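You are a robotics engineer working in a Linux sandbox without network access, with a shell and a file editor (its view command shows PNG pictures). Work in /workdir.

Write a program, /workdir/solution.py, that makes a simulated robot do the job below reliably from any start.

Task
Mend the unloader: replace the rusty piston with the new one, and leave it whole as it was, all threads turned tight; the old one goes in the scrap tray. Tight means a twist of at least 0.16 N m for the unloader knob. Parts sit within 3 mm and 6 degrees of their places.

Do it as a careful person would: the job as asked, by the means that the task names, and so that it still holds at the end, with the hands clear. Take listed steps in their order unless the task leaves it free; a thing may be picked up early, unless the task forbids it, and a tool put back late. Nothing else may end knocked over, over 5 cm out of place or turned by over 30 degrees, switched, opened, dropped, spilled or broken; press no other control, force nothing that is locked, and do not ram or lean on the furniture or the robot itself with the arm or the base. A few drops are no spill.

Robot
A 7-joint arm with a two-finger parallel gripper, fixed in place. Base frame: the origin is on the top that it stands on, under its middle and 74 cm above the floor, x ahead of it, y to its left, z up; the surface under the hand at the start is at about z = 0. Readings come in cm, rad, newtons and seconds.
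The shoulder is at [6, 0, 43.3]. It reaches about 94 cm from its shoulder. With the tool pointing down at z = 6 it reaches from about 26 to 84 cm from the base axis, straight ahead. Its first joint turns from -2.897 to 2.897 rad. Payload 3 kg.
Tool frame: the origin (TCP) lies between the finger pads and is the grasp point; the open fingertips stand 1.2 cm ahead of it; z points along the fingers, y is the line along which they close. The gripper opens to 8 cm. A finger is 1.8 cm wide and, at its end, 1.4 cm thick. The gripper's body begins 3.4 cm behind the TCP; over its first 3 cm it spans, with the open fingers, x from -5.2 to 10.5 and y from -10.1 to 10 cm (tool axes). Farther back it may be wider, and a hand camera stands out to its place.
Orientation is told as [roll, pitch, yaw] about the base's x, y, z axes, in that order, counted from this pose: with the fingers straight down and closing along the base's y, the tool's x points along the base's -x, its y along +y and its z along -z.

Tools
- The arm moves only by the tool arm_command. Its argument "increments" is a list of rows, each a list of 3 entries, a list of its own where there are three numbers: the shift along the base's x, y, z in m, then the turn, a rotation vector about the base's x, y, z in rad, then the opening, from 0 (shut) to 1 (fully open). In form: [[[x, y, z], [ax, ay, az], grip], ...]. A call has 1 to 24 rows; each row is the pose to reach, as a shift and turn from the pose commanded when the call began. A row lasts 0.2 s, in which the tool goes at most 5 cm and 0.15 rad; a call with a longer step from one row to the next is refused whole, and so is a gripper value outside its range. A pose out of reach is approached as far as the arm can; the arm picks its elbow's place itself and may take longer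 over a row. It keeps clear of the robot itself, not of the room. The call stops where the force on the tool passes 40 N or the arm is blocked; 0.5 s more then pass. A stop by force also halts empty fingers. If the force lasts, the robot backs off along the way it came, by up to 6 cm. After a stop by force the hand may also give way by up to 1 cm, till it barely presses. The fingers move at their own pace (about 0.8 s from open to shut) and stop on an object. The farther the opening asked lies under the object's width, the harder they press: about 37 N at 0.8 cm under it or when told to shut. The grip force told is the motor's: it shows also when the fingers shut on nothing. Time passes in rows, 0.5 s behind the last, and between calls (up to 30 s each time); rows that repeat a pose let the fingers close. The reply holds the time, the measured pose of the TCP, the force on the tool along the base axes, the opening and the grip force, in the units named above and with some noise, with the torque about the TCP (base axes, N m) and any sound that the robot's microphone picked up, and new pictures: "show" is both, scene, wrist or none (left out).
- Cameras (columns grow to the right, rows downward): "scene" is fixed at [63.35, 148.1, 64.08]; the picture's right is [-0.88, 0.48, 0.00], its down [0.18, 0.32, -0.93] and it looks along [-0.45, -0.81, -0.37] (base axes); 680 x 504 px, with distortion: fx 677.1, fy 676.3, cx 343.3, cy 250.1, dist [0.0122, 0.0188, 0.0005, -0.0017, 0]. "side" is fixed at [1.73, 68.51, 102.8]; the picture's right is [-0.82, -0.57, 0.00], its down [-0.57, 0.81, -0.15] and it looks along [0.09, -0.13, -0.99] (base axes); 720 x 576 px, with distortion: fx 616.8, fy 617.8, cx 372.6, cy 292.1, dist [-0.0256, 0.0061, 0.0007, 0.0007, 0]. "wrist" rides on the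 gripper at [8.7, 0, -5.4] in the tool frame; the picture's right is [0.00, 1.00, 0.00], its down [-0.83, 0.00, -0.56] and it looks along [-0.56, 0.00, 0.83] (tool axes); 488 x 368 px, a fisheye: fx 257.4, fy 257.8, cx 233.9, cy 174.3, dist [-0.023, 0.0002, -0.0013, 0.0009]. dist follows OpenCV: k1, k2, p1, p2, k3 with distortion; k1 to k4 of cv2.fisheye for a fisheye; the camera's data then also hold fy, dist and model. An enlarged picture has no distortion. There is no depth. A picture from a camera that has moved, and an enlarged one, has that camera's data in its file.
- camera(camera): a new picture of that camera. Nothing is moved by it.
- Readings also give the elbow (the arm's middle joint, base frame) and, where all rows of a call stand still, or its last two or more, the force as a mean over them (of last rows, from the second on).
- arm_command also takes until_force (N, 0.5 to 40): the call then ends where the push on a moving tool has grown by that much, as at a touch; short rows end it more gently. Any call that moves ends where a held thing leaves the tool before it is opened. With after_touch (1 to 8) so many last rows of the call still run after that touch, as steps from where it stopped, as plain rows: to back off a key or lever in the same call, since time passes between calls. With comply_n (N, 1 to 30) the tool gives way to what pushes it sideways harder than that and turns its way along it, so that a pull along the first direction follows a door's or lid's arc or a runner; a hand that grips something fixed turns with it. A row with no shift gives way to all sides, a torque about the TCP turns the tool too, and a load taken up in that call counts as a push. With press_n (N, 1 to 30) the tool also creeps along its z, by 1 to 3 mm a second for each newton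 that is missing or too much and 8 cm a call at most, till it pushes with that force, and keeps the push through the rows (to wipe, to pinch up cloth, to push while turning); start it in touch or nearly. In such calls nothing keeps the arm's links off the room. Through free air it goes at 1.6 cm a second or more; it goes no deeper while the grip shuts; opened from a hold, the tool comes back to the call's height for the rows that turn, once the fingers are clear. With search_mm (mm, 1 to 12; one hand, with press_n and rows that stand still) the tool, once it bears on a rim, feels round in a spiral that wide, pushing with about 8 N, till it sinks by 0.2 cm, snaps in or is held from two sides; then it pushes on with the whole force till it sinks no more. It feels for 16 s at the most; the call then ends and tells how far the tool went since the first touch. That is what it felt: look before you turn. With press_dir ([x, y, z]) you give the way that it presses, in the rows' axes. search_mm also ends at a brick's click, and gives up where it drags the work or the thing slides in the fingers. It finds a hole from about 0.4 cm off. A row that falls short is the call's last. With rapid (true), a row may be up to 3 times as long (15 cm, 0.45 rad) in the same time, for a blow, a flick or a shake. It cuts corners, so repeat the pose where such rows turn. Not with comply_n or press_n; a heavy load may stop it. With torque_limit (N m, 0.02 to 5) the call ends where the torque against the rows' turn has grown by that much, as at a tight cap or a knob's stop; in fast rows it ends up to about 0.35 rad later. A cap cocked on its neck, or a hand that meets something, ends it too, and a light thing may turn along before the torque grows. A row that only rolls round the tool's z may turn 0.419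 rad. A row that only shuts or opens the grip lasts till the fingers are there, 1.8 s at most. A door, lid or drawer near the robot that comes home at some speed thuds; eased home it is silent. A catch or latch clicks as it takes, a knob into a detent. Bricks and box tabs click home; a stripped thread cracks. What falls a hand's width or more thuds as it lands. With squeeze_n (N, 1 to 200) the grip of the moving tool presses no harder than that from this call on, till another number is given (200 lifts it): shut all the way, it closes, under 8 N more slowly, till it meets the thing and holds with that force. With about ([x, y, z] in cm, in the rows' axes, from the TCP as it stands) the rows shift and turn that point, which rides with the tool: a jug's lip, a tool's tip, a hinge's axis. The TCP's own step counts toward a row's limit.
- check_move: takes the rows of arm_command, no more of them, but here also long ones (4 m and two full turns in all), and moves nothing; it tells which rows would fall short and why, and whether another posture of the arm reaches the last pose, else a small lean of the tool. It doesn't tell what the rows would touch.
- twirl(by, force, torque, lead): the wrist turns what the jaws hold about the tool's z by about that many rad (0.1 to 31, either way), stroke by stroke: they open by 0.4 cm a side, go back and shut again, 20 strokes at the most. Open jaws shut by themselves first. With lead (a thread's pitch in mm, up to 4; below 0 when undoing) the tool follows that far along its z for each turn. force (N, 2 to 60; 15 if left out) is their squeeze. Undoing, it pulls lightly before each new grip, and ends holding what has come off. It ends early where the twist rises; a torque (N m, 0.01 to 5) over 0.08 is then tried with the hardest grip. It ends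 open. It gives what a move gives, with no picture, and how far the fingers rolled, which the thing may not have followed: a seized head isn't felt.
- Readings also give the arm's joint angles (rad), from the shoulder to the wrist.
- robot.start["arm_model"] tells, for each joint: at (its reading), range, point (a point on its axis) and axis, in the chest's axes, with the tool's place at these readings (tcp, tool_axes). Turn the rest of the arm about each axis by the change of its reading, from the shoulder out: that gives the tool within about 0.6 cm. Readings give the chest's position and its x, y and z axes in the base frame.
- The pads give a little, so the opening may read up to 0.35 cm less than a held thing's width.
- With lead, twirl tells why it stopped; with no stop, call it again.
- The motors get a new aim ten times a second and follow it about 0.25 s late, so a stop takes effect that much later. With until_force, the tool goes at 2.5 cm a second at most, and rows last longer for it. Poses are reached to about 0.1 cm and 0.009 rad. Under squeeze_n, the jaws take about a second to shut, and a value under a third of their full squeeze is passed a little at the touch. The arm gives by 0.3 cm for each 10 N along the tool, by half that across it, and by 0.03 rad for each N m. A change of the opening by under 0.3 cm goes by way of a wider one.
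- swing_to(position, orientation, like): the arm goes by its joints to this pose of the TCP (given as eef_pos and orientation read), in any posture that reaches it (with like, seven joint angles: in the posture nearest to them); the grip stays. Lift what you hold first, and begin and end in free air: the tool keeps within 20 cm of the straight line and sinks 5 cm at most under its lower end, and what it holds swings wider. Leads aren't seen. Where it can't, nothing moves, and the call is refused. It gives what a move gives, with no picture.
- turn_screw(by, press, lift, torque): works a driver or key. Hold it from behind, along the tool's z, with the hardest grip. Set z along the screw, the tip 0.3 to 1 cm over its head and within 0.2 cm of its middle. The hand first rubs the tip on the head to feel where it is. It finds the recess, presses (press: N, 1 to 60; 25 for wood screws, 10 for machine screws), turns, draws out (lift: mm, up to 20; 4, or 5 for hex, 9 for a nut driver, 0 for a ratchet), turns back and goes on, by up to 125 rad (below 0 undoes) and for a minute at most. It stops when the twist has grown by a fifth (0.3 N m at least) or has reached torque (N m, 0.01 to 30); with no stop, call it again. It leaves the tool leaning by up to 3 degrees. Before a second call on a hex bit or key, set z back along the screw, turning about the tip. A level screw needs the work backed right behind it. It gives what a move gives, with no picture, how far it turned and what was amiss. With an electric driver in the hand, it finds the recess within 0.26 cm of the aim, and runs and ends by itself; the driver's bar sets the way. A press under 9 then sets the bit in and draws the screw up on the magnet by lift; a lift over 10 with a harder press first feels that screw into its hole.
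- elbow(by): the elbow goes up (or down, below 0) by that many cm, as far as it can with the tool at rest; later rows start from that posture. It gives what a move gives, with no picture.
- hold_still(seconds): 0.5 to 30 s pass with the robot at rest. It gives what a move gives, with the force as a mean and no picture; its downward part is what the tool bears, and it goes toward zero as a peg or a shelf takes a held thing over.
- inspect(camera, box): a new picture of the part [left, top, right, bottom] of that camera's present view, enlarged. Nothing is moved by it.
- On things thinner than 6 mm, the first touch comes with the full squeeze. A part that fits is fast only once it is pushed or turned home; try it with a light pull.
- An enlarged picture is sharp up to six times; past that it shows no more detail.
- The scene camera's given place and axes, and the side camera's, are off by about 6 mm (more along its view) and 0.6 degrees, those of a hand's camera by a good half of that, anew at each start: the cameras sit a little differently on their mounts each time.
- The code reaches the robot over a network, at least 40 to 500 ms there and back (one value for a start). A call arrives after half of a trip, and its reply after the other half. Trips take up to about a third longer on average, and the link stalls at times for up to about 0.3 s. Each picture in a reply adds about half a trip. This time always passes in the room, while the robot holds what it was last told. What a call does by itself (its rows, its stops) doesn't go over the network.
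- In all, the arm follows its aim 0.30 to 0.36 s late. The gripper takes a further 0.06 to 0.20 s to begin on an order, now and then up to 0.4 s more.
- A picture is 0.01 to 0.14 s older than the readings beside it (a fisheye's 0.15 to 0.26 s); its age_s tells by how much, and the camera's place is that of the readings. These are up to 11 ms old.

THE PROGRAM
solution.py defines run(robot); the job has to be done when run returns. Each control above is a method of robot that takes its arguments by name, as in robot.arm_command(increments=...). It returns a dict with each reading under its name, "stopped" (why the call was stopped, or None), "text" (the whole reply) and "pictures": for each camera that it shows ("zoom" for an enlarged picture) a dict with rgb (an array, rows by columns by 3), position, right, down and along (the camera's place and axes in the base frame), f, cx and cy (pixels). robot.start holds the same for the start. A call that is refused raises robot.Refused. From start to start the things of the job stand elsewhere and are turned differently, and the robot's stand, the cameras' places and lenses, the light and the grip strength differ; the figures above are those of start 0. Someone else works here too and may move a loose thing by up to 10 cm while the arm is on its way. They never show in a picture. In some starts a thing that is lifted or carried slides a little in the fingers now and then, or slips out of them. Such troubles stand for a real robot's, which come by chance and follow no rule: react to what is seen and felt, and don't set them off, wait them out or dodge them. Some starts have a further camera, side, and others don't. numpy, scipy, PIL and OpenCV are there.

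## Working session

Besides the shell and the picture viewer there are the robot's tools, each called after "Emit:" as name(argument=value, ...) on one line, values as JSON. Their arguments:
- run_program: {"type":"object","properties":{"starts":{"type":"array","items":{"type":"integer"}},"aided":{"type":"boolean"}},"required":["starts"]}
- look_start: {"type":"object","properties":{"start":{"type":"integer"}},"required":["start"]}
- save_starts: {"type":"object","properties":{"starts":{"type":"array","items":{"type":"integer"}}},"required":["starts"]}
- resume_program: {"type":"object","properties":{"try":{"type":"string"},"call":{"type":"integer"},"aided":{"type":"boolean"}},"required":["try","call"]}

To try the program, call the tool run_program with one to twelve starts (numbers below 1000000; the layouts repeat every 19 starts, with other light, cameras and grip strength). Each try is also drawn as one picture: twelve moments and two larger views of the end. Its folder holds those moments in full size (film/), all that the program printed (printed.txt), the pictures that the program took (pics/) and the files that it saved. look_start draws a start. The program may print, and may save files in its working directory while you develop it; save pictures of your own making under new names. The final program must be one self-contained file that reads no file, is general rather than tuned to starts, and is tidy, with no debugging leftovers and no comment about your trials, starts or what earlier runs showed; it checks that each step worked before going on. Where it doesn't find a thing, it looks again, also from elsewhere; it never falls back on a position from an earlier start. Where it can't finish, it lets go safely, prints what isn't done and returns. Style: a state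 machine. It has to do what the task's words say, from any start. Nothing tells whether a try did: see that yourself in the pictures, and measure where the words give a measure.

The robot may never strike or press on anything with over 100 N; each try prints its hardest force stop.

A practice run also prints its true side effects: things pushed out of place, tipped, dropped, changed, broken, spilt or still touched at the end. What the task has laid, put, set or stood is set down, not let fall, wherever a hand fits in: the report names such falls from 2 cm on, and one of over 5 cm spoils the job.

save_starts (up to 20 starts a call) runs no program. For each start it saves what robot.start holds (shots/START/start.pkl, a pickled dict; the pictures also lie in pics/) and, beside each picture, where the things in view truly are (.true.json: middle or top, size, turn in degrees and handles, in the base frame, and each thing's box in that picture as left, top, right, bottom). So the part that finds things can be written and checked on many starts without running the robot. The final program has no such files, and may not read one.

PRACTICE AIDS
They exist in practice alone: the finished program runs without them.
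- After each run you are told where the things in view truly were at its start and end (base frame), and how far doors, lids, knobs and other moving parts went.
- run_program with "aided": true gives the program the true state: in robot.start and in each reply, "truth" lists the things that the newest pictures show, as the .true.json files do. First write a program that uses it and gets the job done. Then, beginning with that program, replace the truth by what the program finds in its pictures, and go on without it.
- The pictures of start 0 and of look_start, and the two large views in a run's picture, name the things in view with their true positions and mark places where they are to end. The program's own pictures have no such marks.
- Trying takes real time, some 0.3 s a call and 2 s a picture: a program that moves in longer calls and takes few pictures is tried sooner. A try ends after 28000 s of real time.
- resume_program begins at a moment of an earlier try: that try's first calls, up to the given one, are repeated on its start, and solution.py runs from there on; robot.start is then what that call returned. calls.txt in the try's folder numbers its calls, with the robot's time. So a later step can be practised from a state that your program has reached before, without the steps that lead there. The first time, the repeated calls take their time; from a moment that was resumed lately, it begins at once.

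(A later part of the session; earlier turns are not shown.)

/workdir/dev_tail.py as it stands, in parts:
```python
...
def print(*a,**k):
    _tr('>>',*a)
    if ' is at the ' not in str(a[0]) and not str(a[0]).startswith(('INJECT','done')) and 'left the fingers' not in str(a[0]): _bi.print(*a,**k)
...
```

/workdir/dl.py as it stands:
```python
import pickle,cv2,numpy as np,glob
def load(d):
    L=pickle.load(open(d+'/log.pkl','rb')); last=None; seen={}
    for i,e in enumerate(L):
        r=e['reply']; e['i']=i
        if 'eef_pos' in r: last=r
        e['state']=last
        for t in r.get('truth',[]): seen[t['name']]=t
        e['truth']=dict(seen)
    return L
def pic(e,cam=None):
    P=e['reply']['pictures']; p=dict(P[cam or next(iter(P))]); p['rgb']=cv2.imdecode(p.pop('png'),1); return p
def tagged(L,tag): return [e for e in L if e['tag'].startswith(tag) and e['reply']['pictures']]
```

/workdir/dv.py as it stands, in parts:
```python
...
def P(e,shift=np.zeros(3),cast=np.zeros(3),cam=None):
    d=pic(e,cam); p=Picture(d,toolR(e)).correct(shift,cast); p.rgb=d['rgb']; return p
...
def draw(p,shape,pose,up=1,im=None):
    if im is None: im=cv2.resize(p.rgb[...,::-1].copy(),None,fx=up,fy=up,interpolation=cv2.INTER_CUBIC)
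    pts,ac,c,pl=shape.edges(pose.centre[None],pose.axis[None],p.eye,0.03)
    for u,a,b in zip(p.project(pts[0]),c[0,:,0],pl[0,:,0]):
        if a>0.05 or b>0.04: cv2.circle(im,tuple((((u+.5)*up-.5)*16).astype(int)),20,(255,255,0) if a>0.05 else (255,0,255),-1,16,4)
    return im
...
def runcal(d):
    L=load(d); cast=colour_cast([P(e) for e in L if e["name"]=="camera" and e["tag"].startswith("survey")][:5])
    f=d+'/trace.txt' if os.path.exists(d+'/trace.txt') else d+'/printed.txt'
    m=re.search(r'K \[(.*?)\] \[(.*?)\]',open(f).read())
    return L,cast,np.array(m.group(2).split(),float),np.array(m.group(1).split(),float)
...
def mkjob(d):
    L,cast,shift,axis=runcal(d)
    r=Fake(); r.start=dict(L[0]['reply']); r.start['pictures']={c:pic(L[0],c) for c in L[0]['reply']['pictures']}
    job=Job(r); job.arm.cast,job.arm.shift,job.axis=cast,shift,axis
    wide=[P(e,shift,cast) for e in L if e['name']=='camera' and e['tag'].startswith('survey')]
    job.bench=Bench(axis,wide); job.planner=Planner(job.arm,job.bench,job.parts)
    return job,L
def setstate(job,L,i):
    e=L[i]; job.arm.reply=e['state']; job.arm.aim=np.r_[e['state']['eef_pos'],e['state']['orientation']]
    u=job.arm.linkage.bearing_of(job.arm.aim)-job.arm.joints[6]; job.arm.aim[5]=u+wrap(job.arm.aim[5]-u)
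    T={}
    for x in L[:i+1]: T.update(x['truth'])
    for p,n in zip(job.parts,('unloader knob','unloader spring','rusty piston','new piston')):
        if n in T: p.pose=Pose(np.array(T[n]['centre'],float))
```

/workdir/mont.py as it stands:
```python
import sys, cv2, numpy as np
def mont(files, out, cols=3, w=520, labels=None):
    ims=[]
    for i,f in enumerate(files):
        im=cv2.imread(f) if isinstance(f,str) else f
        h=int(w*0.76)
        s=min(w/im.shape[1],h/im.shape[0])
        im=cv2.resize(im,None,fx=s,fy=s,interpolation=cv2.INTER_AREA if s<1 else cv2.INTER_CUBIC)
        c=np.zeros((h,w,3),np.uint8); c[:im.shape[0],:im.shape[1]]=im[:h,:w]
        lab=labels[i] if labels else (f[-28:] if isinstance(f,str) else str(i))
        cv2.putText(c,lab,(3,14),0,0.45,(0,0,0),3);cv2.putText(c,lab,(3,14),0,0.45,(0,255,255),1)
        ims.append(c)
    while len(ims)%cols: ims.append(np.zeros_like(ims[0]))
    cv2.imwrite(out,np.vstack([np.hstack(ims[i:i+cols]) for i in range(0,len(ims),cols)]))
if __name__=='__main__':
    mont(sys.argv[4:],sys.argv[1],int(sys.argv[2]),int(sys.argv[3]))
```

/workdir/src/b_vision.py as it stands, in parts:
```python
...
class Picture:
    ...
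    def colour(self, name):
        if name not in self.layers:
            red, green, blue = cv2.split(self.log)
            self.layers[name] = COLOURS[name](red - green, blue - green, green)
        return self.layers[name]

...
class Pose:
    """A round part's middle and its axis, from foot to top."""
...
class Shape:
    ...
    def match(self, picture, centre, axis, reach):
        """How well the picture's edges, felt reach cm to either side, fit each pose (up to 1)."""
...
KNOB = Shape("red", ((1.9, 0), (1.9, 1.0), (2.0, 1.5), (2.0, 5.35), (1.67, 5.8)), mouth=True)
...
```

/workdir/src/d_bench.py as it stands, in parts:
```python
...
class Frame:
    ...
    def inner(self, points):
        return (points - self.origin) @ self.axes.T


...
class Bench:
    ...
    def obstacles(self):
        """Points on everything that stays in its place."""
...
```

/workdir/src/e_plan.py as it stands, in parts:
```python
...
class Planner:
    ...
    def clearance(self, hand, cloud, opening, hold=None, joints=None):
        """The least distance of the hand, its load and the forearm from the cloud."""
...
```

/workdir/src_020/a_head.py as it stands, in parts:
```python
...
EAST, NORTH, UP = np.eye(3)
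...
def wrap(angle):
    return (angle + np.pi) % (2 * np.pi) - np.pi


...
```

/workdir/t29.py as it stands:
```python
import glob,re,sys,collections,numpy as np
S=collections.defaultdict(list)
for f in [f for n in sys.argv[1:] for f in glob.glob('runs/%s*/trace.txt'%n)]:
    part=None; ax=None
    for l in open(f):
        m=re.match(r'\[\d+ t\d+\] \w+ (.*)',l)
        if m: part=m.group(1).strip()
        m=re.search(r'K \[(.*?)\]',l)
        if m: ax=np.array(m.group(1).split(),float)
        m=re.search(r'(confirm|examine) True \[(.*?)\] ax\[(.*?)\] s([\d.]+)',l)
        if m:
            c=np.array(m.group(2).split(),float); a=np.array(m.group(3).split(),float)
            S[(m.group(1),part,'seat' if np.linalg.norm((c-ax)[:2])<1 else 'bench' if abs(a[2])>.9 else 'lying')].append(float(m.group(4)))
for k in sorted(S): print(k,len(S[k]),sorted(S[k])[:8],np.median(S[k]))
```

Emit:
run_program(starts=[0,11,13,14,16,17,27,10,15,104,111,113], aided=true)

```text
start 0: the program ran to its end; ended at 556 s after 379 calls; force stops 0; side effects: none; picture: runs/021_start0/film.png
truly, at the start (base frame, cm): new piston middle [4.2, 58.8, 2.5], turned -85.0 degrees; unloader knob middle [13.5, 50.2, 9.7], turned -135.0 degrees; scrap top [3.2, 37.1, 0.4], turned -138.0 degrees; unloader leaflet middle [40.2, 25.8, 13.3], turned -135.0 degrees; scrap tray middle [3.2, 37.1, 1.6], turned -138.0 degrees; manifold nut middle [35.4, 65.3, 1.0], turned 90.0 degrees; manifold nut middle [31.1, 69.9, 1.0], turned 65.0 degrees
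truly, at the end (base frame, cm): new piston middle [13.5, 50.2, 7.9], turned -86.0 degrees; unloader knob middle [13.5, 50.2, 9.7], turned -15.0 degrees; rusty piston middle [2.8, 38.1, 1.3], turned 47.0 degrees; scrap top [2.9, 36.8, 0.4], turned -141.0 degrees; scrap tray middle [2.9, 36.8, 1.6], turned -141.0 degrees; manifold nut middle [31.1, 69.9, 1.0], turned 65.0 degrees; manifold nut middle [35.4, 65.3, 1.0], turned 90.0 degrees; unloader leaflet middle [40.2, 25.8, 13.3], turned -135.0 degrees; water seal middle [39.3, 69.2, 0.5], turned 50.0 degrees; seal housing middle [35.1, 73.9, 0.6], turned 50.0 degrees; pump manifold middle [48.5, 66.1, 2.6], turned -132.0 degrees; water seal middle [43.4, 73.3, 0.5], turned 93.0 degrees; seal housing middle [39.2, 78.0, 0.6], turned 93.0 degrees
the rusty piston has slid by 0.3 cm and 0.26 rad in the fingers
the knob took a twist of 0.60 N m

start 11: the program ran to its end; ended at 682 s after 459 calls; force stops 0; side effects: none; picture: runs/021_start11/film.png
truly, at the start (base frame, cm): new piston middle [50.1, 34.0, 2.5], turned -75.0 degrees; unloader knob middle [60.0, 21.0, 9.7], turned 180.0 degrees; scrap top [43.5, 19.0, 0.4], turned 177.0 degrees; scrap tray middle [43.5, 19.0, 1.6], turned 177.0 degrees; unloader leaflet middle [57.8, -14.0, 13.3], turned 177.0 degrees
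truly, at the end (base frame, cm): new piston middle [60.0, 21.0, 7.9], turned -63.0 degrees; unloader knob middle [60.0, 21.0, 9.7], turned 0.0 degrees; rusty piston middle [43.4, 19.0, 1.3], turned 8.0 degrees; scrap top [43.1, 19.0, 0.4], turned 179.0 degrees; scrap tray middle [43.1, 19.0, 1.6], turned 179.0 degrees; manifold nut middle [86.4, 22.5, 1.0], turned 20.0 degrees; manifold nut middle [86.2, 16.2, 1.0], turned 45.0 degrees; unloader leaflet middle [57.8, -14.0, 13.3], turned 177.0 degrees; seal housing middle [92.1, 22.5, 0.6], turned 5.0 degrees; water seal middle [91.7, 16.2, 0.5], turned 5.0 degrees; pump manifold middle [96.0, 7.5, 2.6], turned -177.0 degrees; water seal middle [97.5, 16.2, 0.5], turned 48.0 degrees; seal housing middle [97.9, 22.5, 0.6], turned 48.0 degrees
the spring has slid by 1.9 cm and 0.02 rad in the fingers
the knob has slid by 2.0 cm and 0.03 rad in the fingers
the knob took a twist of 0.43 N m

start 13: the program ran to its end; ended at 708 s after 461 calls; force stops 0; side effects: ul worn was dropped, not set down; picture: runs/021_start13/film.png
truly, at the start (base frame, cm): new piston middle [10.7, -53.4, 2.5], turned -109.0 degrees; unloader knob middle [26.0, -50.0, 9.7], turned 90.0 degrees; scrap top [24.0, -33.5, 0.4], turned 87.0 degrees; scrap tray middle [24.0, -33.5, 1.6], turned 87.0 degrees
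truly, at the end (base frame, cm): new piston middle [26.0, -50.0, 7.9], turned 69.0 degrees; unloader knob middle [26.0, -50.0, 9.7], turned -137.0 degrees; rusty piston middle [27.0, -34.4, 1.3], turned 161.0 degrees; scrap top [23.7, -32.3, 0.4], turned 83.0 degrees; scrap tray middle [23.7, -32.3, 1.6], turned 83.0 degrees; manifold nut middle [27.5, -76.4, 1.0], turned -70.0 degrees; manifold nut middle [21.2, -76.2, 1.0], turned -45.0 degrees; unloader leaflet middle [-7.1, -56.5, 13.3], turned 100.0 degrees; seal housing middle [27.5, -82.1, 0.6], turned -85.0 degrees; water seal middle [21.2, -81.7, 0.5], turned -85.0 degrees; pump manifold middle [12.5, -86.0, 2.6], turned 93.0 degrees; water seal middle [21.2, -87.5, 0.5], turned -42.0 degrees; seal housing middle [27.5, -87.9, 0.6], turned -42.0 degrees
the knob took a twist of 0.51 N m

start 14: the program ran to its end; ended at 769 s after 470 calls; force stops 0; side effects: none; picture: runs/021_start14/film.png
truly, at the start (base frame, cm): new piston middle [61.9, -28.4, 2.5], turned 49.0 degrees; unloader knob middle [46.7, -24.0, 9.7], turned 135.0 degrees; scrap top [33.6, -13.8, 0.4], turned 132.0 degrees; unloader leaflet middle [32.2, -38.3, 13.3], turned 136.0 degrees; scrap tray middle [33.6, -13.8, 1.6], turned 132.0 degrees; manifold nut middle [61.8, -45.9, 1.0], turned 0.0 degrees; manifold nut middle [66.4, -41.6, 1.0], turned -25.0 degrees; water seal middle [65.7, -49.8, 0.5], turned -40.0 degrees
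truly, at the end (base frame, cm): new piston middle [46.7, -24.0, 7.9], turned 49.0 degrees; unloader knob middle [46.7, -24.0, 9.7], turned -77.0 degrees; rusty piston middle [32.1, -12.2, 1.3], turned -140.0 degrees; scrap top [33.6, -13.8, 0.4], turned 132.0 degrees; unloader leaflet middle [31.1, -40.0, 13.3], turned 135.0 degrees; scrap tray middle [33.6, -13.8, 1.6], turned 132.0 degrees; manifold nut middle [66.4, -41.6, 1.0], turned -25.0 degrees; manifold nut middle [61.8, -45.9, 1.0], turned 0.0 degrees; seal housing middle [70.4, -45.7, 0.6], turned -40.0 degrees; water seal middle [65.7, -49.8, 0.5], turned -40.0 degrees; pump manifold middle [62.6, -59.0, 2.6], turned 138.0 degrees; water seal middle [69.8, -53.9, 0.5], turned 3.0 degrees; seal housing middle [74.5, -49.8, 0.6], turned 3.0 degrees
pick_up: a move stopped short: stopped in row 4: the force on the tool changed by as much as was asked; the commanded pose now lies on the row's line, as far along as the tool got
the rusty piston has slid by 0.5 cm and 0.06 rad in the fingers
pick_up: the fingers closed to 0.0 cm, not to 2.0
the knob took a twist of 0.54 N m

start 16: the program ran to its end; ended at 856 s after 552 calls; force stops 0; side effects: none; picture: runs/021_start16/film.png
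truly, at the start (base frame, cm): new piston middle [50.0, -14.4, 2.5], turned -82.0 degrees; unloader knob middle [43.1, -20.5, 9.7], turned 135.0 degrees; scrap top [30.1, -10.3, 0.4], turned 132.0 degrees; unloader leaflet middle [18.6, -34.2, 13.3], turned 152.0 degrees; scrap tray middle [30.1, -10.3, 1.6], turned 132.0 degrees
truly, at the end (base frame, cm): new piston middle [43.1, -20.5, 7.9], turned 70.0 degrees; unloader knob middle [43.1, -20.5, 9.7], turned -75.0 degrees; rusty piston middle [32.0, -12.5, 2.9], turned 125.0 degrees; scrap top [30.1, -10.3, 0.4], turned 132.0 degrees; scrap tray middle [30.1, -10.3, 1.6], turned 132.0 degrees; unloader leaflet middle [18.6, -34.3, 13.3], turned 152.0 degrees; manifold nut middle [62.9, -38.1, 1.0], turned -25.0 degrees; manifold nut middle [58.3, -42.4, 1.0], turned 0.0 degrees; seal housing middle [66.9, -42.1, 0.6], turned -40.0 degrees; water seal middle [62.2, -46.3, 0.5], turned -40.0 degrees; pump manifold middle [59.0, -55.5, 2.6], turned 138.0 degrees; water seal middle [66.3, -50.4, 0.5], turned 3.0 degrees; seal housing middle [71.0, -46.2, 0.6], turned 3.0 degrees
the spring has slid by 0.5 cm and 0.09 rad in the fingers
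the new piston has slid by 1.2 cm and 0.00 rad in the fingers
the knob took a twist of 0.49 N m

start 17: the program ran to its end; ended at 587 s after 376 calls; force stops 0; side effects: ul worn was dropped, not set down; picture: runs/021_start17/film.png
truly, at the start (base frame, cm): new piston middle [52.4, -11.1, 2.5], turned -158.0 degrees; unloader knob middle [57.3, -20.5, 9.7], turned 135.0 degrees; scrap top [63.9, -31.5, 0.4], turned -158.0 degrees
truly, at the end (base frame, cm): new piston middle [57.3, -20.5, 7.9], turned -157.0 degrees; unloader knob middle [57.3, -20.5, 9.7], turned -65.0 degrees; rusty piston middle [60.9, -36.0, 2.6], turned -60.0 degrees; scrap top [63.8, -31.5, 0.4], turned -158.0 degrees; scrap tray middle [63.8, -31.5, 1.6], turned -158.0 degrees; unloader leaflet middle [37.8, -42.2, 13.3], turned 138.0 degrees; manifold nut middle [77.0, -38.1, 1.0], turned -25.0 degrees; manifold nut middle [72.4, -42.4, 1.0], turned 0.0 degrees; seal housing middle [81.1, -42.1, 0.6], turned -40.0 degrees; water seal middle [76.3, -46.3, 0.5], turned -40.0 degrees; pump manifold middle [73.2, -55.5, 2.6], turned 138.0 degrees; water seal middle [80.4, -50.4, 0.5], turned 3.0 degrees; seal housing middle [85.2, -46.2, 0.6], turned 3.0 degrees
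the spring has slid by 0.2 cm and 0.16 rad in the fingers
pick_up: the knob is not between the fingers
the knob took a twist of 0.66 N m

start 27: the program ran to its end; ended at 845 s after 521 calls; force stops 0; side effects: none; picture: runs/021_start27/film.png
truly, at the start (base frame, cm): new piston middle [75.2, 21.6, 2.5], turned 90.0 degrees; unloader knob middle [60.0, 11.0, 9.7], turned 180.0 degrees; scrap top [43.5, 9.0, 0.4], turned 177.0 degrees; scrap tray middle [43.5, 9.0, 1.6], turned 177.0 degrees; unloader leaflet middle [46.6, -20.8, 13.3], turned -170.0 degrees
truly, at the end (base frame, cm): new piston middle [60.0, 11.0, 7.9], turned 91.0 degrees; unloader knob middle [60.0, 11.0, 9.7], turned -23.0 degrees; rusty piston middle [42.0, 8.7, 1.3], turned -80.0 degrees; scrap top [42.0, 8.9, 0.4], turned 170.0 degrees; scrap tray middle [42.0, 8.9, 1.6], turned 170.0 degrees; manifold nut middle [86.4, 12.5, 1.0], turned 20.0 degrees; manifold nut middle [86.2, 6.2, 1.0], turned 45.0 degrees; unloader leaflet middle [46.6, -20.8, 13.3], turned -170.0 degrees; seal housing middle [92.1, 12.5, 0.6], turned 5.0 degrees; water seal middle [91.7, 6.2, 0.5], turned 5.0 degrees; pump manifold middle [96.0, -2.5, 2.6], turned -177.0 degrees; water seal middle [97.5, 6.2, 0.5], turned 48.0 degrees; seal housing middle [97.9, 12.5, 0.6], turned 48.0 degrees
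pick_up: a move stopped short: stopped in row 11: the force on the tool changed by as much as was asked; the commanded pose now lies on the row's line, as far along as the tool got
pick_up: a move stopped short: stopped in row 11: the force on the tool changed by as much as was asked; the commanded pose now lies on the row's line, as far along as the tool got
the new piston has slid by 0.5 cm and 0.02 rad in the fingers
the knob took a twist of 0.43 N m

start 10: the program ran to its end; ended at 734 s after 453 calls; force stops 0; side effects: ul scrap was pushed out of place; ul scrap was dropped, not set down; picture: runs/021_start10/film.png
truly, at the start (base frame, cm): new piston middle [38.7, -22.5, 2.5], turned 93.0 degrees; unloader knob middle [53.7, -16.9, 9.7], turned 135.0 degrees; scrap top [55.4, -31.7, 0.4], turned -61.0 degrees; unloader leaflet middle [28.8, -35.0, 13.3], turned 129.0 degrees; scrap tray middle [55.4, -31.7, 1.6], turned -61.0 degrees
truly, at the end (base frame, cm): new piston middle [53.7, -17.0, 7.9], turned 151.0 degrees; unloader knob middle [53.7, -16.9, 9.7], turned -79.0 degrees; rusty piston middle [62.0, -31.3, 1.3], turned -136.0 degrees; scrap top [61.9, -31.2, 0.4], turned -65.0 degrees; scrap tray middle [61.9, -31.2, 1.6], turned -65.0 degrees; unloader leaflet middle [28.8, -35.0, 13.3], turned 129.0 degrees; manifold nut middle [73.5, -34.5, 1.0], turned -25.0 degrees; manifold nut middle [68.9, -38.9, 1.0], turned 0.0 degrees; seal housing middle [77.5, -38.6, 0.6], turned -40.0 degrees; water seal middle [72.8, -42.8, 0.5], turned -40.0 degrees; pump manifold middle [69.7, -51.9, 2.6], turned 138.0 degrees; water seal middle [76.9, -46.9, 0.5], turned 3.0 degrees; seal housing middle [81.6, -42.7,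 0.6], turned 3.0 degrees
the knob took a twist of 0.41 N m

start 15: the program ran to its end; ended at 759 s after 457 calls; force stops 0; side effects: none; picture: runs/021_start15/film.png
truly, at the start (base frame, cm): new piston middle [47.9, -37.1, 2.5], turned -71.0 degrees; unloader knob middle [43.1, -27.6, 9.7], turned 135.0 degrees; scrap top [30.1, -17.3, 0.4], turned 132.0 degrees; unloader leaflet middle [24.4, -50.6, 13.3], turned 142.0 degrees; scrap tray middle [30.1, -17.3, 1.6], turned 132.0 degrees; manifold nut middle [58.3, -49.5, 1.0], turned 0.0 degrees; manifold nut middle [62.9, -45.2, 1.0], turned -25.0 degrees; water seal middle [62.2, -53.4, 0.5], turned -40.0 degrees
truly, at the end (base frame, cm): new piston middle [43.1, -27.5, 7.9], turned -155.0 degrees; unloader knob middle [43.1, -27.6, 9.7], turned 64.0 degrees; rusty piston middle [29.9, -17.2, 2.9], turned 68.0 degrees; scrap top [30.1, -17.3, 0.4], turned 132.0 degrees; scrap tray middle [30.1, -17.3, 1.6], turned 132.0 degrees; unloader leaflet middle [24.4, -50.6, 13.3], turned 142.0 degrees; manifold nut middle [62.9, -45.2, 1.0], turned -25.0 degrees; manifold nut middle [58.3, -49.5, 1.0], turned 0.0 degrees; seal housing middle [66.9, -49.2, 0.6], turned -40.0 degrees; water seal middle [62.2, -53.4, 0.5], turned -40.0 degrees; pump manifold middle [59.1, -62.6, 2.6], turned 138.0 degrees; water seal middle [66.3, -57.5, 0.5], turned 3.0 degrees; seal housing middle [71.0, -53.3, 0.6], turned 3.0 degrees
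the knob took a twist of 0.48 N m

start 104: the program ran to its end; ended at 1055 s after 637 calls; force stops 0; side effects: none; picture: runs/021_start104/film.png
truly, at the start (base frame, cm): new piston middle [71.0, 21.1, 2.5], turned -148.0 degrees; unloader knob middle [60.0, 11.0, 9.7], turned 180.0 degrees; scrap top [43.5, 9.0, 0.4], turned 177.0 degrees; unloader leaflet middle [50.1, -24.4, 13.3], turned -174.0 degrees; scrap tray middle [43.5, 9.0, 1.6], turned 177.0 degrees
truly, at the end (base frame, cm): new piston middle [60.0, 11.0, 7.9], turned -149.0 degrees; unloader knob middle [60.0, 11.0, 9.7], turned 25.0 degrees; rusty piston middle [43.4, 9.0, 2.9], turned 122.0 degrees; scrap top [43.5, 9.0, 0.4], turned 177.0 degrees; scrap tray middle [43.5, 9.0, 1.6], turned 177.0 degrees; manifold nut middle [86.4, 12.5, 1.0], turned 20.0 degrees; manifold nut middle [86.2, 6.2, 1.0], turned 45.0 degrees; seal housing middle [92.1, 12.5, 0.6], turned 5.0 degrees; water seal middle [91.7, 6.2, 0.5], turned 5.0 degrees; unloader leaflet middle [50.3, -25.4, 13.3], turned -176.0 degrees; pump manifold middle [96.0, -2.5, 2.6], turned -177.0 degrees; water seal middle [97.5, 6.2, 0.5], turned 48.0 degrees; seal housing middle [97.9, 12.5, 0.6], turned 48.0 degrees
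pick_up: a move stopped short: stopped in row 11: the force on the tool changed by as much as was asked; the commanded pose now lies on the row's line, as far along as the tool got
pick_up: a move stopped short: stopped in row 3: the force on the tool changed by as much as was asked; the commanded pose now lies on the row's line, as far along as the tool got
pick_up: no free way leads there
pick_up: a move stopped short: stopped in row 7: the force on the tool changed by as much as was asked; the commanded pose now lies on the row's line, as far along as the tool got
the knob took a twist of 0.38 N m

start 111: the program ran to its end; ended at 667 s after 428 calls; force stops 0; side effects: none; picture: runs/021_start111/film.png
truly, at the start (base frame, cm): new piston middle [50.0, -14.4, 2.5], turned -82.0 degrees; unloader knob middle [43.1, -20.5, 9.7], turned 135.0 degrees; scrap top [30.1, -10.2, 0.4], turned 132.0 degrees; unloader leaflet middle [18.6, -34.2, 13.3], turned 152.0 degrees; pump manifold middle [59.1, -55.5, 2.6], turned 138.0 degrees; manifold nut middle [58.3, -42.4, 1.0], turned 0.0 degrees
truly, at the end (base frame, cm): new piston middle [43.2, -20.5, 7.9], turned -82.0 degrees; unloader knob middle [43.1, -20.5, 9.7], turned -54.0 degrees; rusty piston middle [32.4, -12.3, 2.9], turned 124.0 degrees; scrap top [30.1, -10.2, 0.4], turned 132.0 degrees; scrap tray middle [30.1, -10.2, 1.6], turned 132.0 degrees; unloader leaflet middle [18.6, -34.2, 13.3], turned 152.0 degrees; manifold nut middle [62.9, -38.1, 1.0], turned -25.0 degrees; manifold nut middle [58.3, -42.4, 1.0], turned 0.0 degrees; seal housing middle [66.9, -42.1, 0.6], turned -40.0 degrees; water seal middle [62.2, -46.3, 0.5], turned -40.0 degrees; pump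 manifold middle [59.1, -55.5, 2.6], turned 138.0 degrees; water seal middle [66.3, -50.4, 0.5], turned 3.0 degrees; seal housing middle [71.0, -46.2, 0.6], turned 3.0 degrees
the knob took a twist of 0.48 N m

start 113: the program ran to its end; ended at 858 s after 482 calls; force stops 0; side effects: none; picture: runs/021_start113/film.png
truly, at the start (base frame, cm): new piston middle [47.1, 35.2, 2.5], turned 135.0 degrees; unloader knob middle [48.8, 43.1, 9.7], turned -135.0 degrees; scrap top [38.5, 30.0, 0.4], turned -138.0 degrees; scrap tray middle [38.5, 30.0, 1.6], turned -138.0 degrees
truly, at the end (base frame, cm): new piston middle [48.8, 43.1, 7.9], turned 135.0 degrees; unloader knob middle [48.8, 43.1, 9.7], turned 4.0 degrees; rusty piston middle [41.9, 29.0, 1.3], turned -77.0 degrees; scrap top [38.6, 30.1, 0.4], turned -138.0 degrees; scrap tray middle [38.6, 30.1, 1.6], turned -138.0 degrees; unloader leaflet middle [64.5, 16.4, 13.3], turned -150.0 degrees; manifold nut middle [66.4, 62.8, 1.0], turned 65.0 degrees; manifold nut middle [70.7, 58.3, 1.0], turned 90.0 degrees; seal housing middle [70.4, 66.9, 0.6], turned 50.0 degrees; water seal middle [74.6, 62.1, 0.5], turned 50.0 degrees; pump manifold middle [83.8, 59.0, 2.6], turned -132.0 degrees; water seal middle [78.7, 66.2, 0.5], turned 93.0 degrees; seal housing middle [74.5, 71.0, 0.6], turned 93.0 degrees
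the rusty piston has slid by 1.6 cm and 0.02 rad in the fingers
the spring has slid by 0.1 cm and 0.16 rad in the fingers
the knob took a twist of 0.43 N m
```

```bash
cd /workdir; cat > t48.py <<'E'
# when did things move
from dv import *
for n in sys.argv[2:]:
    L=load('runs/'+n); last={}
    for e in L:
        for t in e['reply'].get('truth',[]):
            if sys.argv[1] in t['name'] and 'centre' in t:
                c=np.array(t['centre']); k=t['name']
                if k in last and np.linalg.norm(c-last[k][0])>0.35: print(n,k,last[k][1],'->',e['i'],e['tag'],last[k][0],c,t['yaw'],t['tilt'])
                if k not in last or np.linalg.norm(c-last[k][0])>0.35: last[k]=[c,e['i']]
                last[k][1]=e['i']
E
python t48.py 'scrap tray' 021_start10 021_start27 021_start13; python t48.py leaflet 021_start14 021_start104; grep -A14 "INJECT put_in" runs/021_start1[37]/trace.txt -h | cut -c1-170 | grep -v sightings | head -30; cat lg.py
```

```text
021_start10 scrap tray 177 -> 178 pick_up rusty piston [ 55.4 -31.7   1.6] [ 55.9 -31.    1.8] -53.0 1
021_start10 scrap tray 178 -> 179 lift rusty piston [ 55.9 -31.    1.8] [ 55.8 -30.6   3.5] -53.0 0
021_start10 scrap tray 180 -> 181 put_in_tray rusty piston [ 55.8 -30.6   3.5] [ 59.6 -37.7   6.3] -39.0 20
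021_start10 scrap tray 182 -> 183 put_in_tray rusty piston [ 59.6 -37.7   6.3] [ 68.2 -38.6   6.4] -48.0 19
021_start10 scrap tray 184 -> 185 put_in_tray rusty piston [ 68.2 -38.6   6.4] [ 56.1 -24.2  24.5] -53.0 23
021_start10 scrap tray 186 -> 187 put_in_tray rusty piston [ 56.1 -24.2  24.5] [ 61.8 -31.1   1.6] -65.0 0
021_start27 scrap tray 123 -> 124 put_on_bench knob [43.5  9.   1.6] [43.   8.9  1.6] 174.0 0
021_start27 scrap tray 212 -> 213 put_in_tray rusty piston [43.   8.9  1.6] [42.2  8.9  1.6] 171.0 0
021_start13 scrap tray 158 -> 159 put_in_tray rusty piston [ 24.  -33.5   1.6] [ 23.7 -32.3   1.6] 83.0 0
021_start14 unloader leaflet 170 -> 171 pick_up rusty piston [ 32.2 -38.3  13.3] [ 31.4 -39.8  13.3] 135.0 0
021_start14 unloader leaflet 172 -> 173 recover rusty piston [ 31.4 -39.8  13.3] [ 31.1 -40.   13.3] 135.0 0
021_start104 unloader leaflet 275 -> 276 pick_up spring [ 50.1 -24.4  13.3] [ 50.3 -25.1  13.3] -176.0 0
>> INJECT put_in_tray rusty piston at [ 25.47 -46.35  13.7 ] row 1 of 13
>> put_in_tray: the part left the fingers
[160 t241] recover rusty piston
[163 t248] locate rusty piston
      165 confirm False [ 26.99 -34.44   1.3 ] ax[0.34 0.94 0.  ] s0.76 | true [27.0, -34.4, 1.3] tilt 90 yaw 161.0
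      171 examine True [ 26.96 -34.49   1.31] ax[0.33 0.94 0.01] s0.69 | true [27.0, -34.4, 1.3] tilt 90 yaw 161.0
>> the rusty piston is at the tray
[172 t261] locate new piston
      173 confirm True [ 10.69 -53.44   2.5 ] ax[0. 0. 1.] s0.69 | true [10.7, -53.4, 2.5] tilt 0 yaw -109.0
[174 t265] pick_up new piston
[180 t274] lift new piston
      hold [-0.04 -0.    1.5 ] [-0. -0. -1.] | true (array([-0.12, -0.03,  1.46]), 0)
[182 t276] insert new piston
>> INJECT insert new piston at [ 10.69 -53.44   8.73] row 0 of 11
--
>> INJECT put_in_tray rusty piston at [ 59.42 -24.23  13.7 ] row 1 of 10
>> put_in_tray: the part left the fingers
[170 t263] recover rusty piston
[173 t270] locate rusty piston
      180 confirm False None | true [60.9, -36.0, 2.6] tilt 50 yaw -60.0
      186 examine True [ 60.46 -35.58   2.17] ax[-0.42  0.66 -0.62] s0.45 | true [60.9, -36.0, 2.6] tilt 50 yaw -60.0
>> the rusty piston is at the tray
[187 t288] locate new piston
      188 confirm True [ 52.36 -11.13   2.5 ] ax[0. 0. 1.] s0.68 | true [52.4, -11.1, 2.5] tilt 0 yaw -158.0
[189 t293] pick_up new piston
[198 t306] lift new piston
      hold [ 0.03 -0.    1.37] [-0. -0. -1.] | true (array([ 0.1 , -0.01,  1.37]), 0)
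[200 t308] insert new piston
      hold [ 0.03 -0.    1.37] [-0. -0. -1.] | true (array([0.04, 0.03, 1.38]), 0)
import sys,pickle,numpy as np
L=pickle.load(open(sys.argv[1]+'/log.pkl','rb'))
a,b=(int(sys.argv[2]),int(sys.argv[3])) if len(sys.argv)>2 else (0,999)
for i,e in enumerate(L):
    r=e['reply']
    if not a<=i<=b or 'eef_pos' not in r: continue
    ar={k:v for k,v in e['args'].items() if k!='increments'}
    ex=[l for l in r['text'].split('\n') if not l.startswith(('t:','eef','orie','ft_f','mean f','torque','grip_','joint','elbow','chest','stops so','hardest'))]
    print(i,e['name'][:5],ar or '',r['t'],r['eef_pos'],round(r['orientation'][2],2),'w',r['grip_width'],r['grip_force'],'q',np.round(r['joint angles'],1).tolist(),' | '.join(ex)[:200])
```

```bash
cd /workdir; grep -A16 "INJECT put_in" runs/021_start10/trace.txt | cut -c1-200 | head -24; python lg.py runs/021_start10 173 188 | cut -c1-220; python - <<'E'
from dv import *
L=load('runs/021_start10')
print([ (e['i'],e['reply']['orientation'],e['reply']['ft_force']) for e in L[176:183] if 'ft_force' in e['reply']])
es=[e for e in L[164:190] if e['reply']['pictures']]
mont([pic(e)['rgb'][...,::-1].copy() for e in es[-8:]],'v/m.png',4,400,[str(e['i'])+e['tag'] for e in es[-8:]])
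E
```

```text
>> INJECT put_in_tray rusty piston at [ 54.95 -27.86  13.74] row 8 of 16
>> put_in_tray: the part left the fingers
[161 t246] recover rusty piston
[164 t253] locate rusty piston
      166 sightings ['[ 53.4  -23.21   0.9 ] ax[1.   0.01 0.  ] s0.50']
      166 confirm False [ 53.4  -23.21   0.9 ] ax[1.   0.01 0.  ] s0.50 | true [53.4, -23.4, 1.4] tilt 76 yaw -107.0
      173 examine True [ 53.34 -23.41   1.44] ax[ 0.96 -0.13  0.24] s0.49 | true [53.4, -23.4, 1.4] tilt 76 yaw -107.0
[174 t270] pick_up rusty piston
[179 t294] lift rusty piston
      hold [ 0.24 -0.    0.56] [-1.   -0.    0.06] | true (array([0.43, 0.16, 0.55]), 76)
[181 t296] put_in_tray rusty piston
>> INJECT put_in_tray rusty piston at [ 63.63 -21.76  24.  ] row 3 of 13
>> put_in_tray: the part left the fingers
[188 t310] recover rusty piston
[191 t317] locate rusty piston
      194 sightings ['[60.31 -7.86  2.5 ] ax[ 0.  0. -1.] s0.31', '[ 56.15 -25.57   0.9 ] ax[0.97 0.23 0.  ] s0.46']
      198 sightings ['[60.16 -7.73  2.5 ] ax[ 0.  0. -1.] s0.31', '[ 54.39 -25.91   0.9 ] ax[0.93 0.37 0.  ] s0.79']
      198 confirm False [ 54.39 -25.91   0.9 ] ax[0.93 0.37 0.  ] s0.79 | true [54.6, -26.0, 0.9] tilt 90 yaw -68.0
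      204 examine True [ 54.47 -25.95   0.88] ax[0.93 0.36 0.  ] s0.45 | true [54.6, -26.0, 0.9] tilt 90 yaw -68.0
[205 t336] pick_up rusty piston
[210 t351] lift rusty piston
      hold [0.02 0.   0.35] [ 0.   -1.   -0.01] | true (array([-0.01,  0.06,  0.4 ]), 90)
[212 t353] put_in_tray rusty piston
>> INJECT put_in_tray rusty piston at [ 54.47 -25.95   5.97] row 0 of 13
174 arm_c  278.4 [53.4, -23.25, 10.89] -0.9 w 5.1 0.1 q [-0.3, 0.6, -0.1, 2.2, 0.2, 0.3, 0.3] 
175 arm_c  283.9 [53.19, -23.53, 7.45] 0.66 w 5.1 0.1 q [-1.1, 0.8, 0.6, 2.3, 0.1, 0.1, -1.5] 
176 arm_c {'until_force': 6} 286.9 [53.31, -23.42, 2.04] 0.66 w 5.1 0.1 q [-1.1, 0.9, 0.5, 2.2, 0.1, 0.0, -1.5] 
177 arm_c  288.3 [53.31, -23.43, 2.04] 0.66 w 5.1 0.0 q [-1.1, 0.9, 0.5, 2.2, 0.1, 0.0, -1.5] 
178 arm_c {'squeeze_n': 200} 294.0 [53.46, -23.76, 2.08] 0.65 w 1.97 37.8 q [-1.1, 0.9, 0.5, 2.2, 0.1, 0.0, -1.5] 
179 arm_c {'until_force': 8} 296.0 [53.34, -23.42, 3.97] 0.66 w 1.97 38.4 q [-1.1, 0.9, 0.5, 2.2, 0.1, 0.0, -1.5] 
181 arm_c  299.1 [55.47, -31.32, 5.86] 0.9 w 1.97 37.8 q [-0.8, 0.8, 0.2, 2.0, -0.2, 0.4, -1.4] 
183 arm_c  301.9 [65.18, -31.66, 5.88] 0.73 w 1.97 37.9 q [-0.6, 1.0, 0.2, 1.6, -0.1, 0.5, -1.2] 
185 arm_c  306.2 [53.68, -17.0, 23.91] 0.64 w 1.97 37.9 q [-0.6, 0.2, 0.2, 2.4, -0.1, 0.6, -0.9] 
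187 arm_c  310.4 [63.63, -21.82, 5.92] 0.39 w 0.0 29.3 q [-0.5, 0.8, 0.1, 1.9, -0.1, 0.4, -0.7] heard: thud
188 hold_ {'seconds': 2.0} 312.9 [63.63, -21.82, 5.92] 0.39 w 0.0 29.7 q [-0.5, 0.8, 0.1, 1.9, -0.1, 0.4, -0.7] 
[(176, [0.005, -0.401, 0.658], [-1.0, -0.2, -0.8]), (177, [0.005, -0.401, 0.658], [-0.4, 0.0, 0.7]), (178, [0.0, -0.403, 0.654], [5.4, -5.3, 0.0]), (179, [0.007, -0.402, 0.656], [-0.3, 0.2, -0.8]), (181, [0.007, -0.061, 0.897], [-0.9, 0.9, -2.2])]
```

View /workdir/v/m.png

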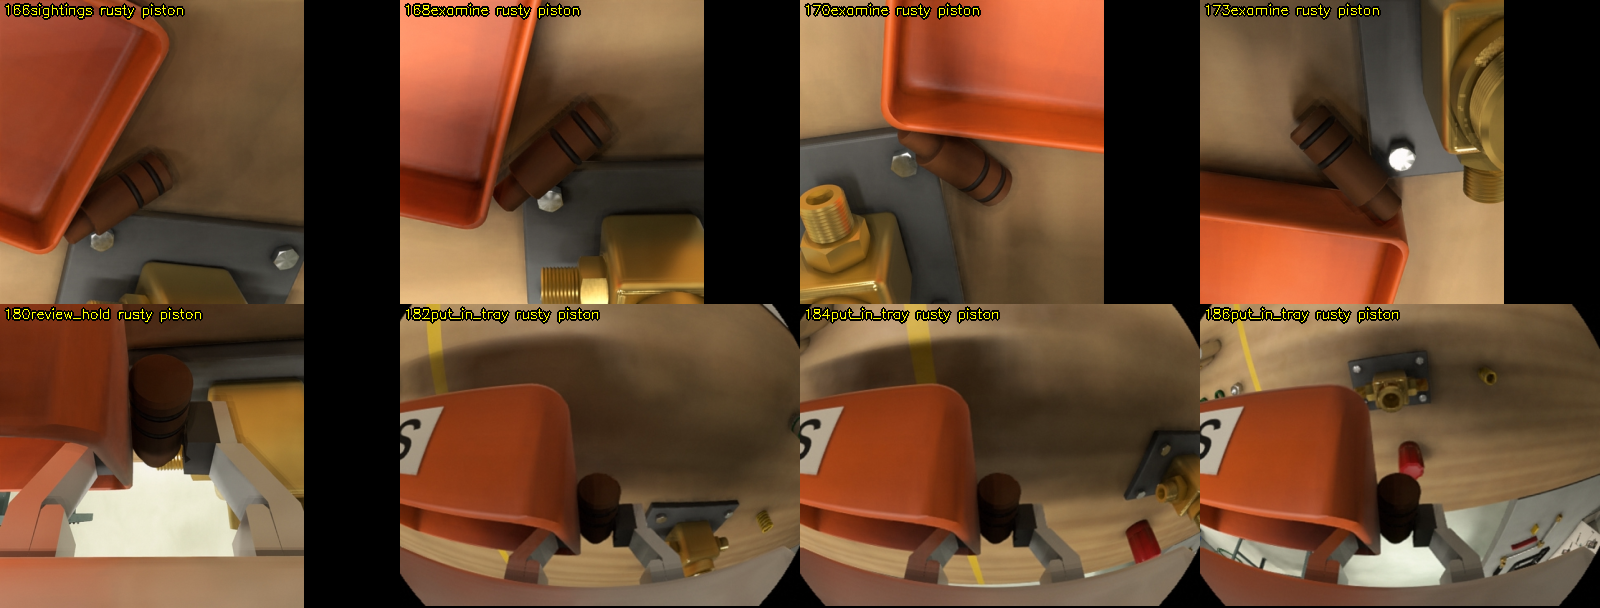

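```bash
cd /workdir; grep -B3 -A1 ">> pick_up" runs/021_start104/trace.txt runs/021_start27/trace.txt runs/021_start17/trace.txt -h | cut -c1-140 | grep -v "sightings\|confirm False"; python - <<'E'
from dv import *
for n in ('104','27'):
  job,L=mkjob('runs/021_start'+n); b=job.bench
  print(n,b.leaflet,b.leaflet.inner(b.axis))
  for e in L:
    r=e['reply']
    if e['tag'].startswith('pick_up') and r.get('stopped'):
        h=np.r_[r['eef_pos'],r['orientation']]
        print(e['i'],e['tag'],h,r['ft_force'],r['torque'],r['grip_width'],'leaflet',b.leaflet.inner(h[:3]),'plate',b.plate.inner(h[:3]),'yaw rel',wrap(h[5]-b.leaflet.yaw),wrap(h[5]-b.plate.yaw))
        setstate(job,L,e['i']); print('    gap',job.planner.clearance(h,b.obstacles(),r['grip_width']))
L=load('runs/021_start104'); M=load('runs/021_start27')
es=[e for e in L[265:300] if e['reply']['pictures']][:4]
i=[e['i'] for e in M if e['tag'].startswith('pick_up') and e['reply'].get('stopped')][0]
es+=[e for e in M[i-12:i] if e['reply']['pictures']][-4:]
mont([pic(e)['rgb'][...,::-1].copy() for e in es],'v/m.png',4,400,[str(e['i'])+e['tag'] for e in es])
E
```

```text
      255 examine True [ 65.67 -12.26   0.98] ax[-1.   -0.09  0.02] s0.57 | true [65.7, -12.2, 1.0] tilt 90 yaw 96.0
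[256 t398] pick_up spring
>> pick_up: a move stopped short: stopped in row 11: the force on the tool changed by as much as was asked; the commanded pose now lies on t
[260 t417] recover spring
--
      271 examine True [ 65.69 -12.29   0.96] ax[-1.   -0.09  0.03] s0.60 | true [65.7, -12.3, 1.0] tilt 90 yaw 96.0
[272 t440] pick_up spring
>> pick_up: a move stopped short: stopped in row 3: the force on the tool changed by as much as was asked; the commanded pose now lies on th
[278 t460] recover spring
--
      289 examine True [ 65.67 -12.29   0.96] ax[-1.   -0.08  0.02] s0.57 | true [65.7, -12.3, 1.0] tilt 90 yaw 96.0
[290 t482] pick_up spring
>> pick_up: no free way leads there
[294 t498] recover spring
--
      452 examine True [64.38 -8.86  2.09] ax[-0.04 -1.    0.03] s0.62 | true [64.4, -8.9, 2.1] tilt 90 yaw -2.0
[453 t763] pick_up knob
>> pick_up: a move stopped short: stopped in row 7: the force on the tool changed by as much as was asked; the commanded pose now lies on th
[456 t772] recover knob
--
      226 examine True [52.67  5.57  0.9 ] ax[0.45 0.89 0.01] s0.68 | true [52.7, 5.5, 0.9] tilt 90 yaw 154.0
[227 t362] pick_up rusty piston
>> pick_up: a move stopped short: stopped in row 11: the force on the tool changed by as much as was asked; the commanded pose now lies on t
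[230 t373] recover rusty piston
--
      287 examine True [49.74  7.69  0.9 ] ax[0.32 0.95 0.  ] s0.61 | true [49.7, 7.7, 0.9] tilt 90 yaw -18.0
[288 t484] pick_up rusty piston
>> pick_up: a move stopped short: stopped in row 11: the force on the tool changed by as much as was asked; the commanded pose now lies on t
[291 t494] recover rusty piston
--
[251 t387] locate knob
      251 confirm True [ 57.24 -20.55  11.07] ax[0. 0. 1.] s0.37 | true [57.3, -20.5, 10.3] tilt 0 yaw -64.0
[252 t387] pick_up knob
>> pick_up: the knob is not between the fingers
[257 t395] recover knob
104 Frame(origin=array([ 49.63, -14.56,   0.  ]), yaw=np.float64(3.237442114493918), score=0.5277962728055553) [-12.77 -24.39   0.  ]
259 pick_up spring [ 65.62 -12.27   2.03  -0.     0.64   1.66] [-0.7, 0.5, 0.5] [0.03, 0.02, 0.02] 4.97 leaflet [-16.13  -0.75   2.03] plate [  5.25 -23.28   2.03] yaw rel -1.5754421144939181 1.648296306518941
    gap 0.2486456646998273
277 pick_up spring [ 65.7  -12.35   6.66  -0.     0.1    1.67] [0.1, 1.1, 0.9] [-0.1, 0.02, 0.02] 5.01 leaflet [-16.2   -0.66   6.66] plate [  5.33 -23.36   6.66] yaw rel -1.570442114493918 1.653296306518941
    gap -0.396262897058
455 pick_up knob [ 64.4  -10.1    5.95  -0.01  -0.06   1.53] [-0.4, 0.3, -0.1] [-0.07, 0.0, -0.03] 6.17 leaflet [-15.12  -3.02   5.95] plate [  4.06 -21.1    5.95] yaw rel -1.711442114493918 1.512296306518941
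    gap -0.8857555300938529
27 Frame(origin=array([ 45.54, -10.92,   0.  ]), yaw=np.float64(3.3175630563340777), score=0.48921491437149695) [-18.15 -19.04   0.  ]
229 pick_up rusty piston [52.39  5.78  1.81 -0.    0.24  2.87] [-0.4, -1.4, 1.0] [0.01, 0.0, -0.01] 6.1 leaflet [ -9.67 -15.24   1.81] plate [-7.68 -5.23  1.81] yaw rel -0.44656305633407767 2.8613097217315513
    gap 0.3315543818564679
290 pick_up rusty piston [50.12  8.76  1.79  0.   -0.24  1.25] [-0.6, 0.3, 0.1] [-0.01, 0.03, 0.03] 3.97 leaflet [ -7.96 -18.57   1.79] plate [-9.92 -2.23  1.79] yaw rel -2.0645630563340776 1.243309721731551
    gap 1.114177709495826
```

View /workdir/v/m.png

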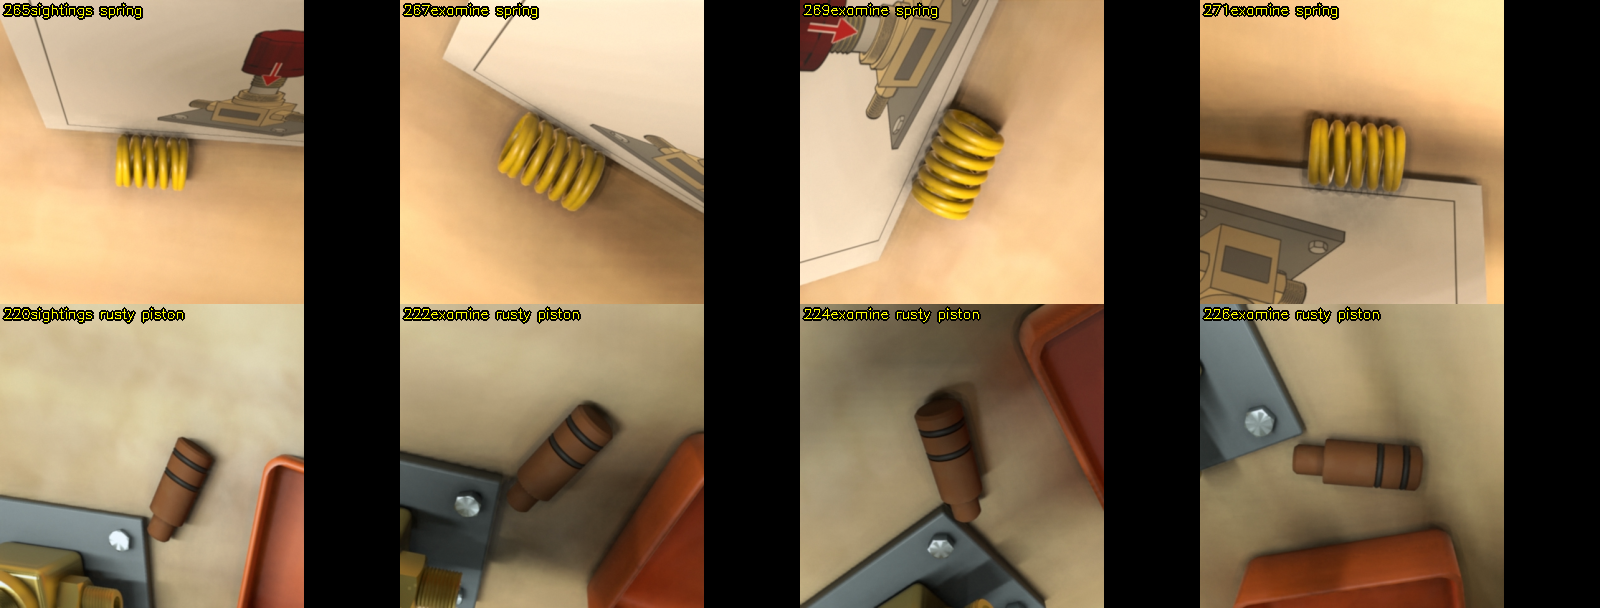

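```bash
cd /workdir; python - <<'E'
from dv import *
d='runs/021_start17'; L,cast,shift,axis=runcal(d); print(cast)
ims=[]
for i in (251,):
    p=P(L[i],shift,cast); print(L[i]['state']['eef_pos'])
    zs=np.arange(9.5,11.5,0.1); print(np.c_[zs,KNOB.match(p,axis+zs[:,None]*UP,np.tile(UP,(len(zs),1)),0.05),KNOB.match(p,axis+zs[:,None]*UP,np.tile(UP,(len(zs),1)),0.3)].T)
    ims+=[draw(p,KNOB,Pose(axis+10.3*UP)),cv2.cvtColor((p.colour('red')*255).astype(np.uint8),8)]
d='runs/021_start27'; L,cast,shift,axis=runcal(d); print(cast)
es=[e for e in L[215:230] if e['name']=='camera']; p=P(es[0],shift,cast)
ims+=[p.rgb[...,::-1].copy(),cv2.cvtColor((p.colour('wood')*255).astype(np.uint8),8)]
mont(ims,'v/m.png',4,400)
E
python t29.py 021
```

```text
[-0.08 -0.1  -0.1 ]
[57.28, -20.6, 17.29]
[[ 9.5   9.6   9.7   9.8   9.9  10.   10.1  10.2  10.3  10.4  10.5  10.6  10.7  10.8  10.9  11.   11.1  11.2  11.3  11.4 ]
 [ 0.17  0.2   0.22  0.23  0.25  0.27  0.33  0.37  0.37  0.34  0.32  0.32  0.32  0.31  0.31  0.32  0.34  0.3   0.31  0.28]
 [ 0.49  0.5   0.51  0.53  0.55  0.56  0.57  0.59  0.61  0.62  0.63  0.64  0.65  0.67  0.67  0.68  0.68  0.68  0.67  0.66]]
[0.02 0.07 0.1 ]
('confirm', 'knob', 'bench') 32 [0.53, 0.53, 0.55, 0.55, 0.56, 0.56, 0.56, 0.56] 0.57
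('confirm', 'knob', 'seat') 25 [0.37, 0.48, 0.49, 0.55, 0.56, 0.58, 0.59, 0.59] 0.61
('confirm', 'new piston', 'bench') 33 [0.61, 0.61, 0.62, 0.63, 0.64, 0.65, 0.65, 0.65] 0.67
('confirm', 'new piston', 'seat') 12 [0.56, 0.6, 0.6, 0.64, 0.67, 0.69, 0.69, 0.7] 0.69
('confirm', 'rusty piston', 'bench') 4 [0.58, 0.66, 0.68, 0.69] 0.67
('confirm', 'rusty piston', 'seat') 12 [0.51, 0.53, 0.53, 0.53, 0.56, 0.56, 0.56, 0.57] 0.56
('confirm', 'spring', 'bench') 29 [0.71, 0.73, 0.73, 0.75, 0.76, 0.77, 0.78, 0.78] 0.79
('confirm', 'spring', 'seat') 24 [0.69, 0.71, 0.73, 0.74, 0.74, 0.74, 0.75, 0.75] 0.765
('examine', 'knob', 'lying') 11 [0.6, 0.61, 0.62, 0.63, 0.64, 0.64, 0.64, 0.66] 0.64
('examine', 'new piston', 'lying') 8 [0.66, 0.66, 0.68, 0.68, 0.71, 0.71, 0.71, 0.73] 0.6950000000000001
('examine', 'rusty piston', 'lying') 20 [0.44, 0.45, 0.45, 0.46, 0.49, 0.53, 0.56, 0.57] 0.595
('examine', 'spring', 'lying') 11 [0.57, 0.57, 0.6, 0.6, 0.67, 0.7, 0.7, 0.7] 0.7
```

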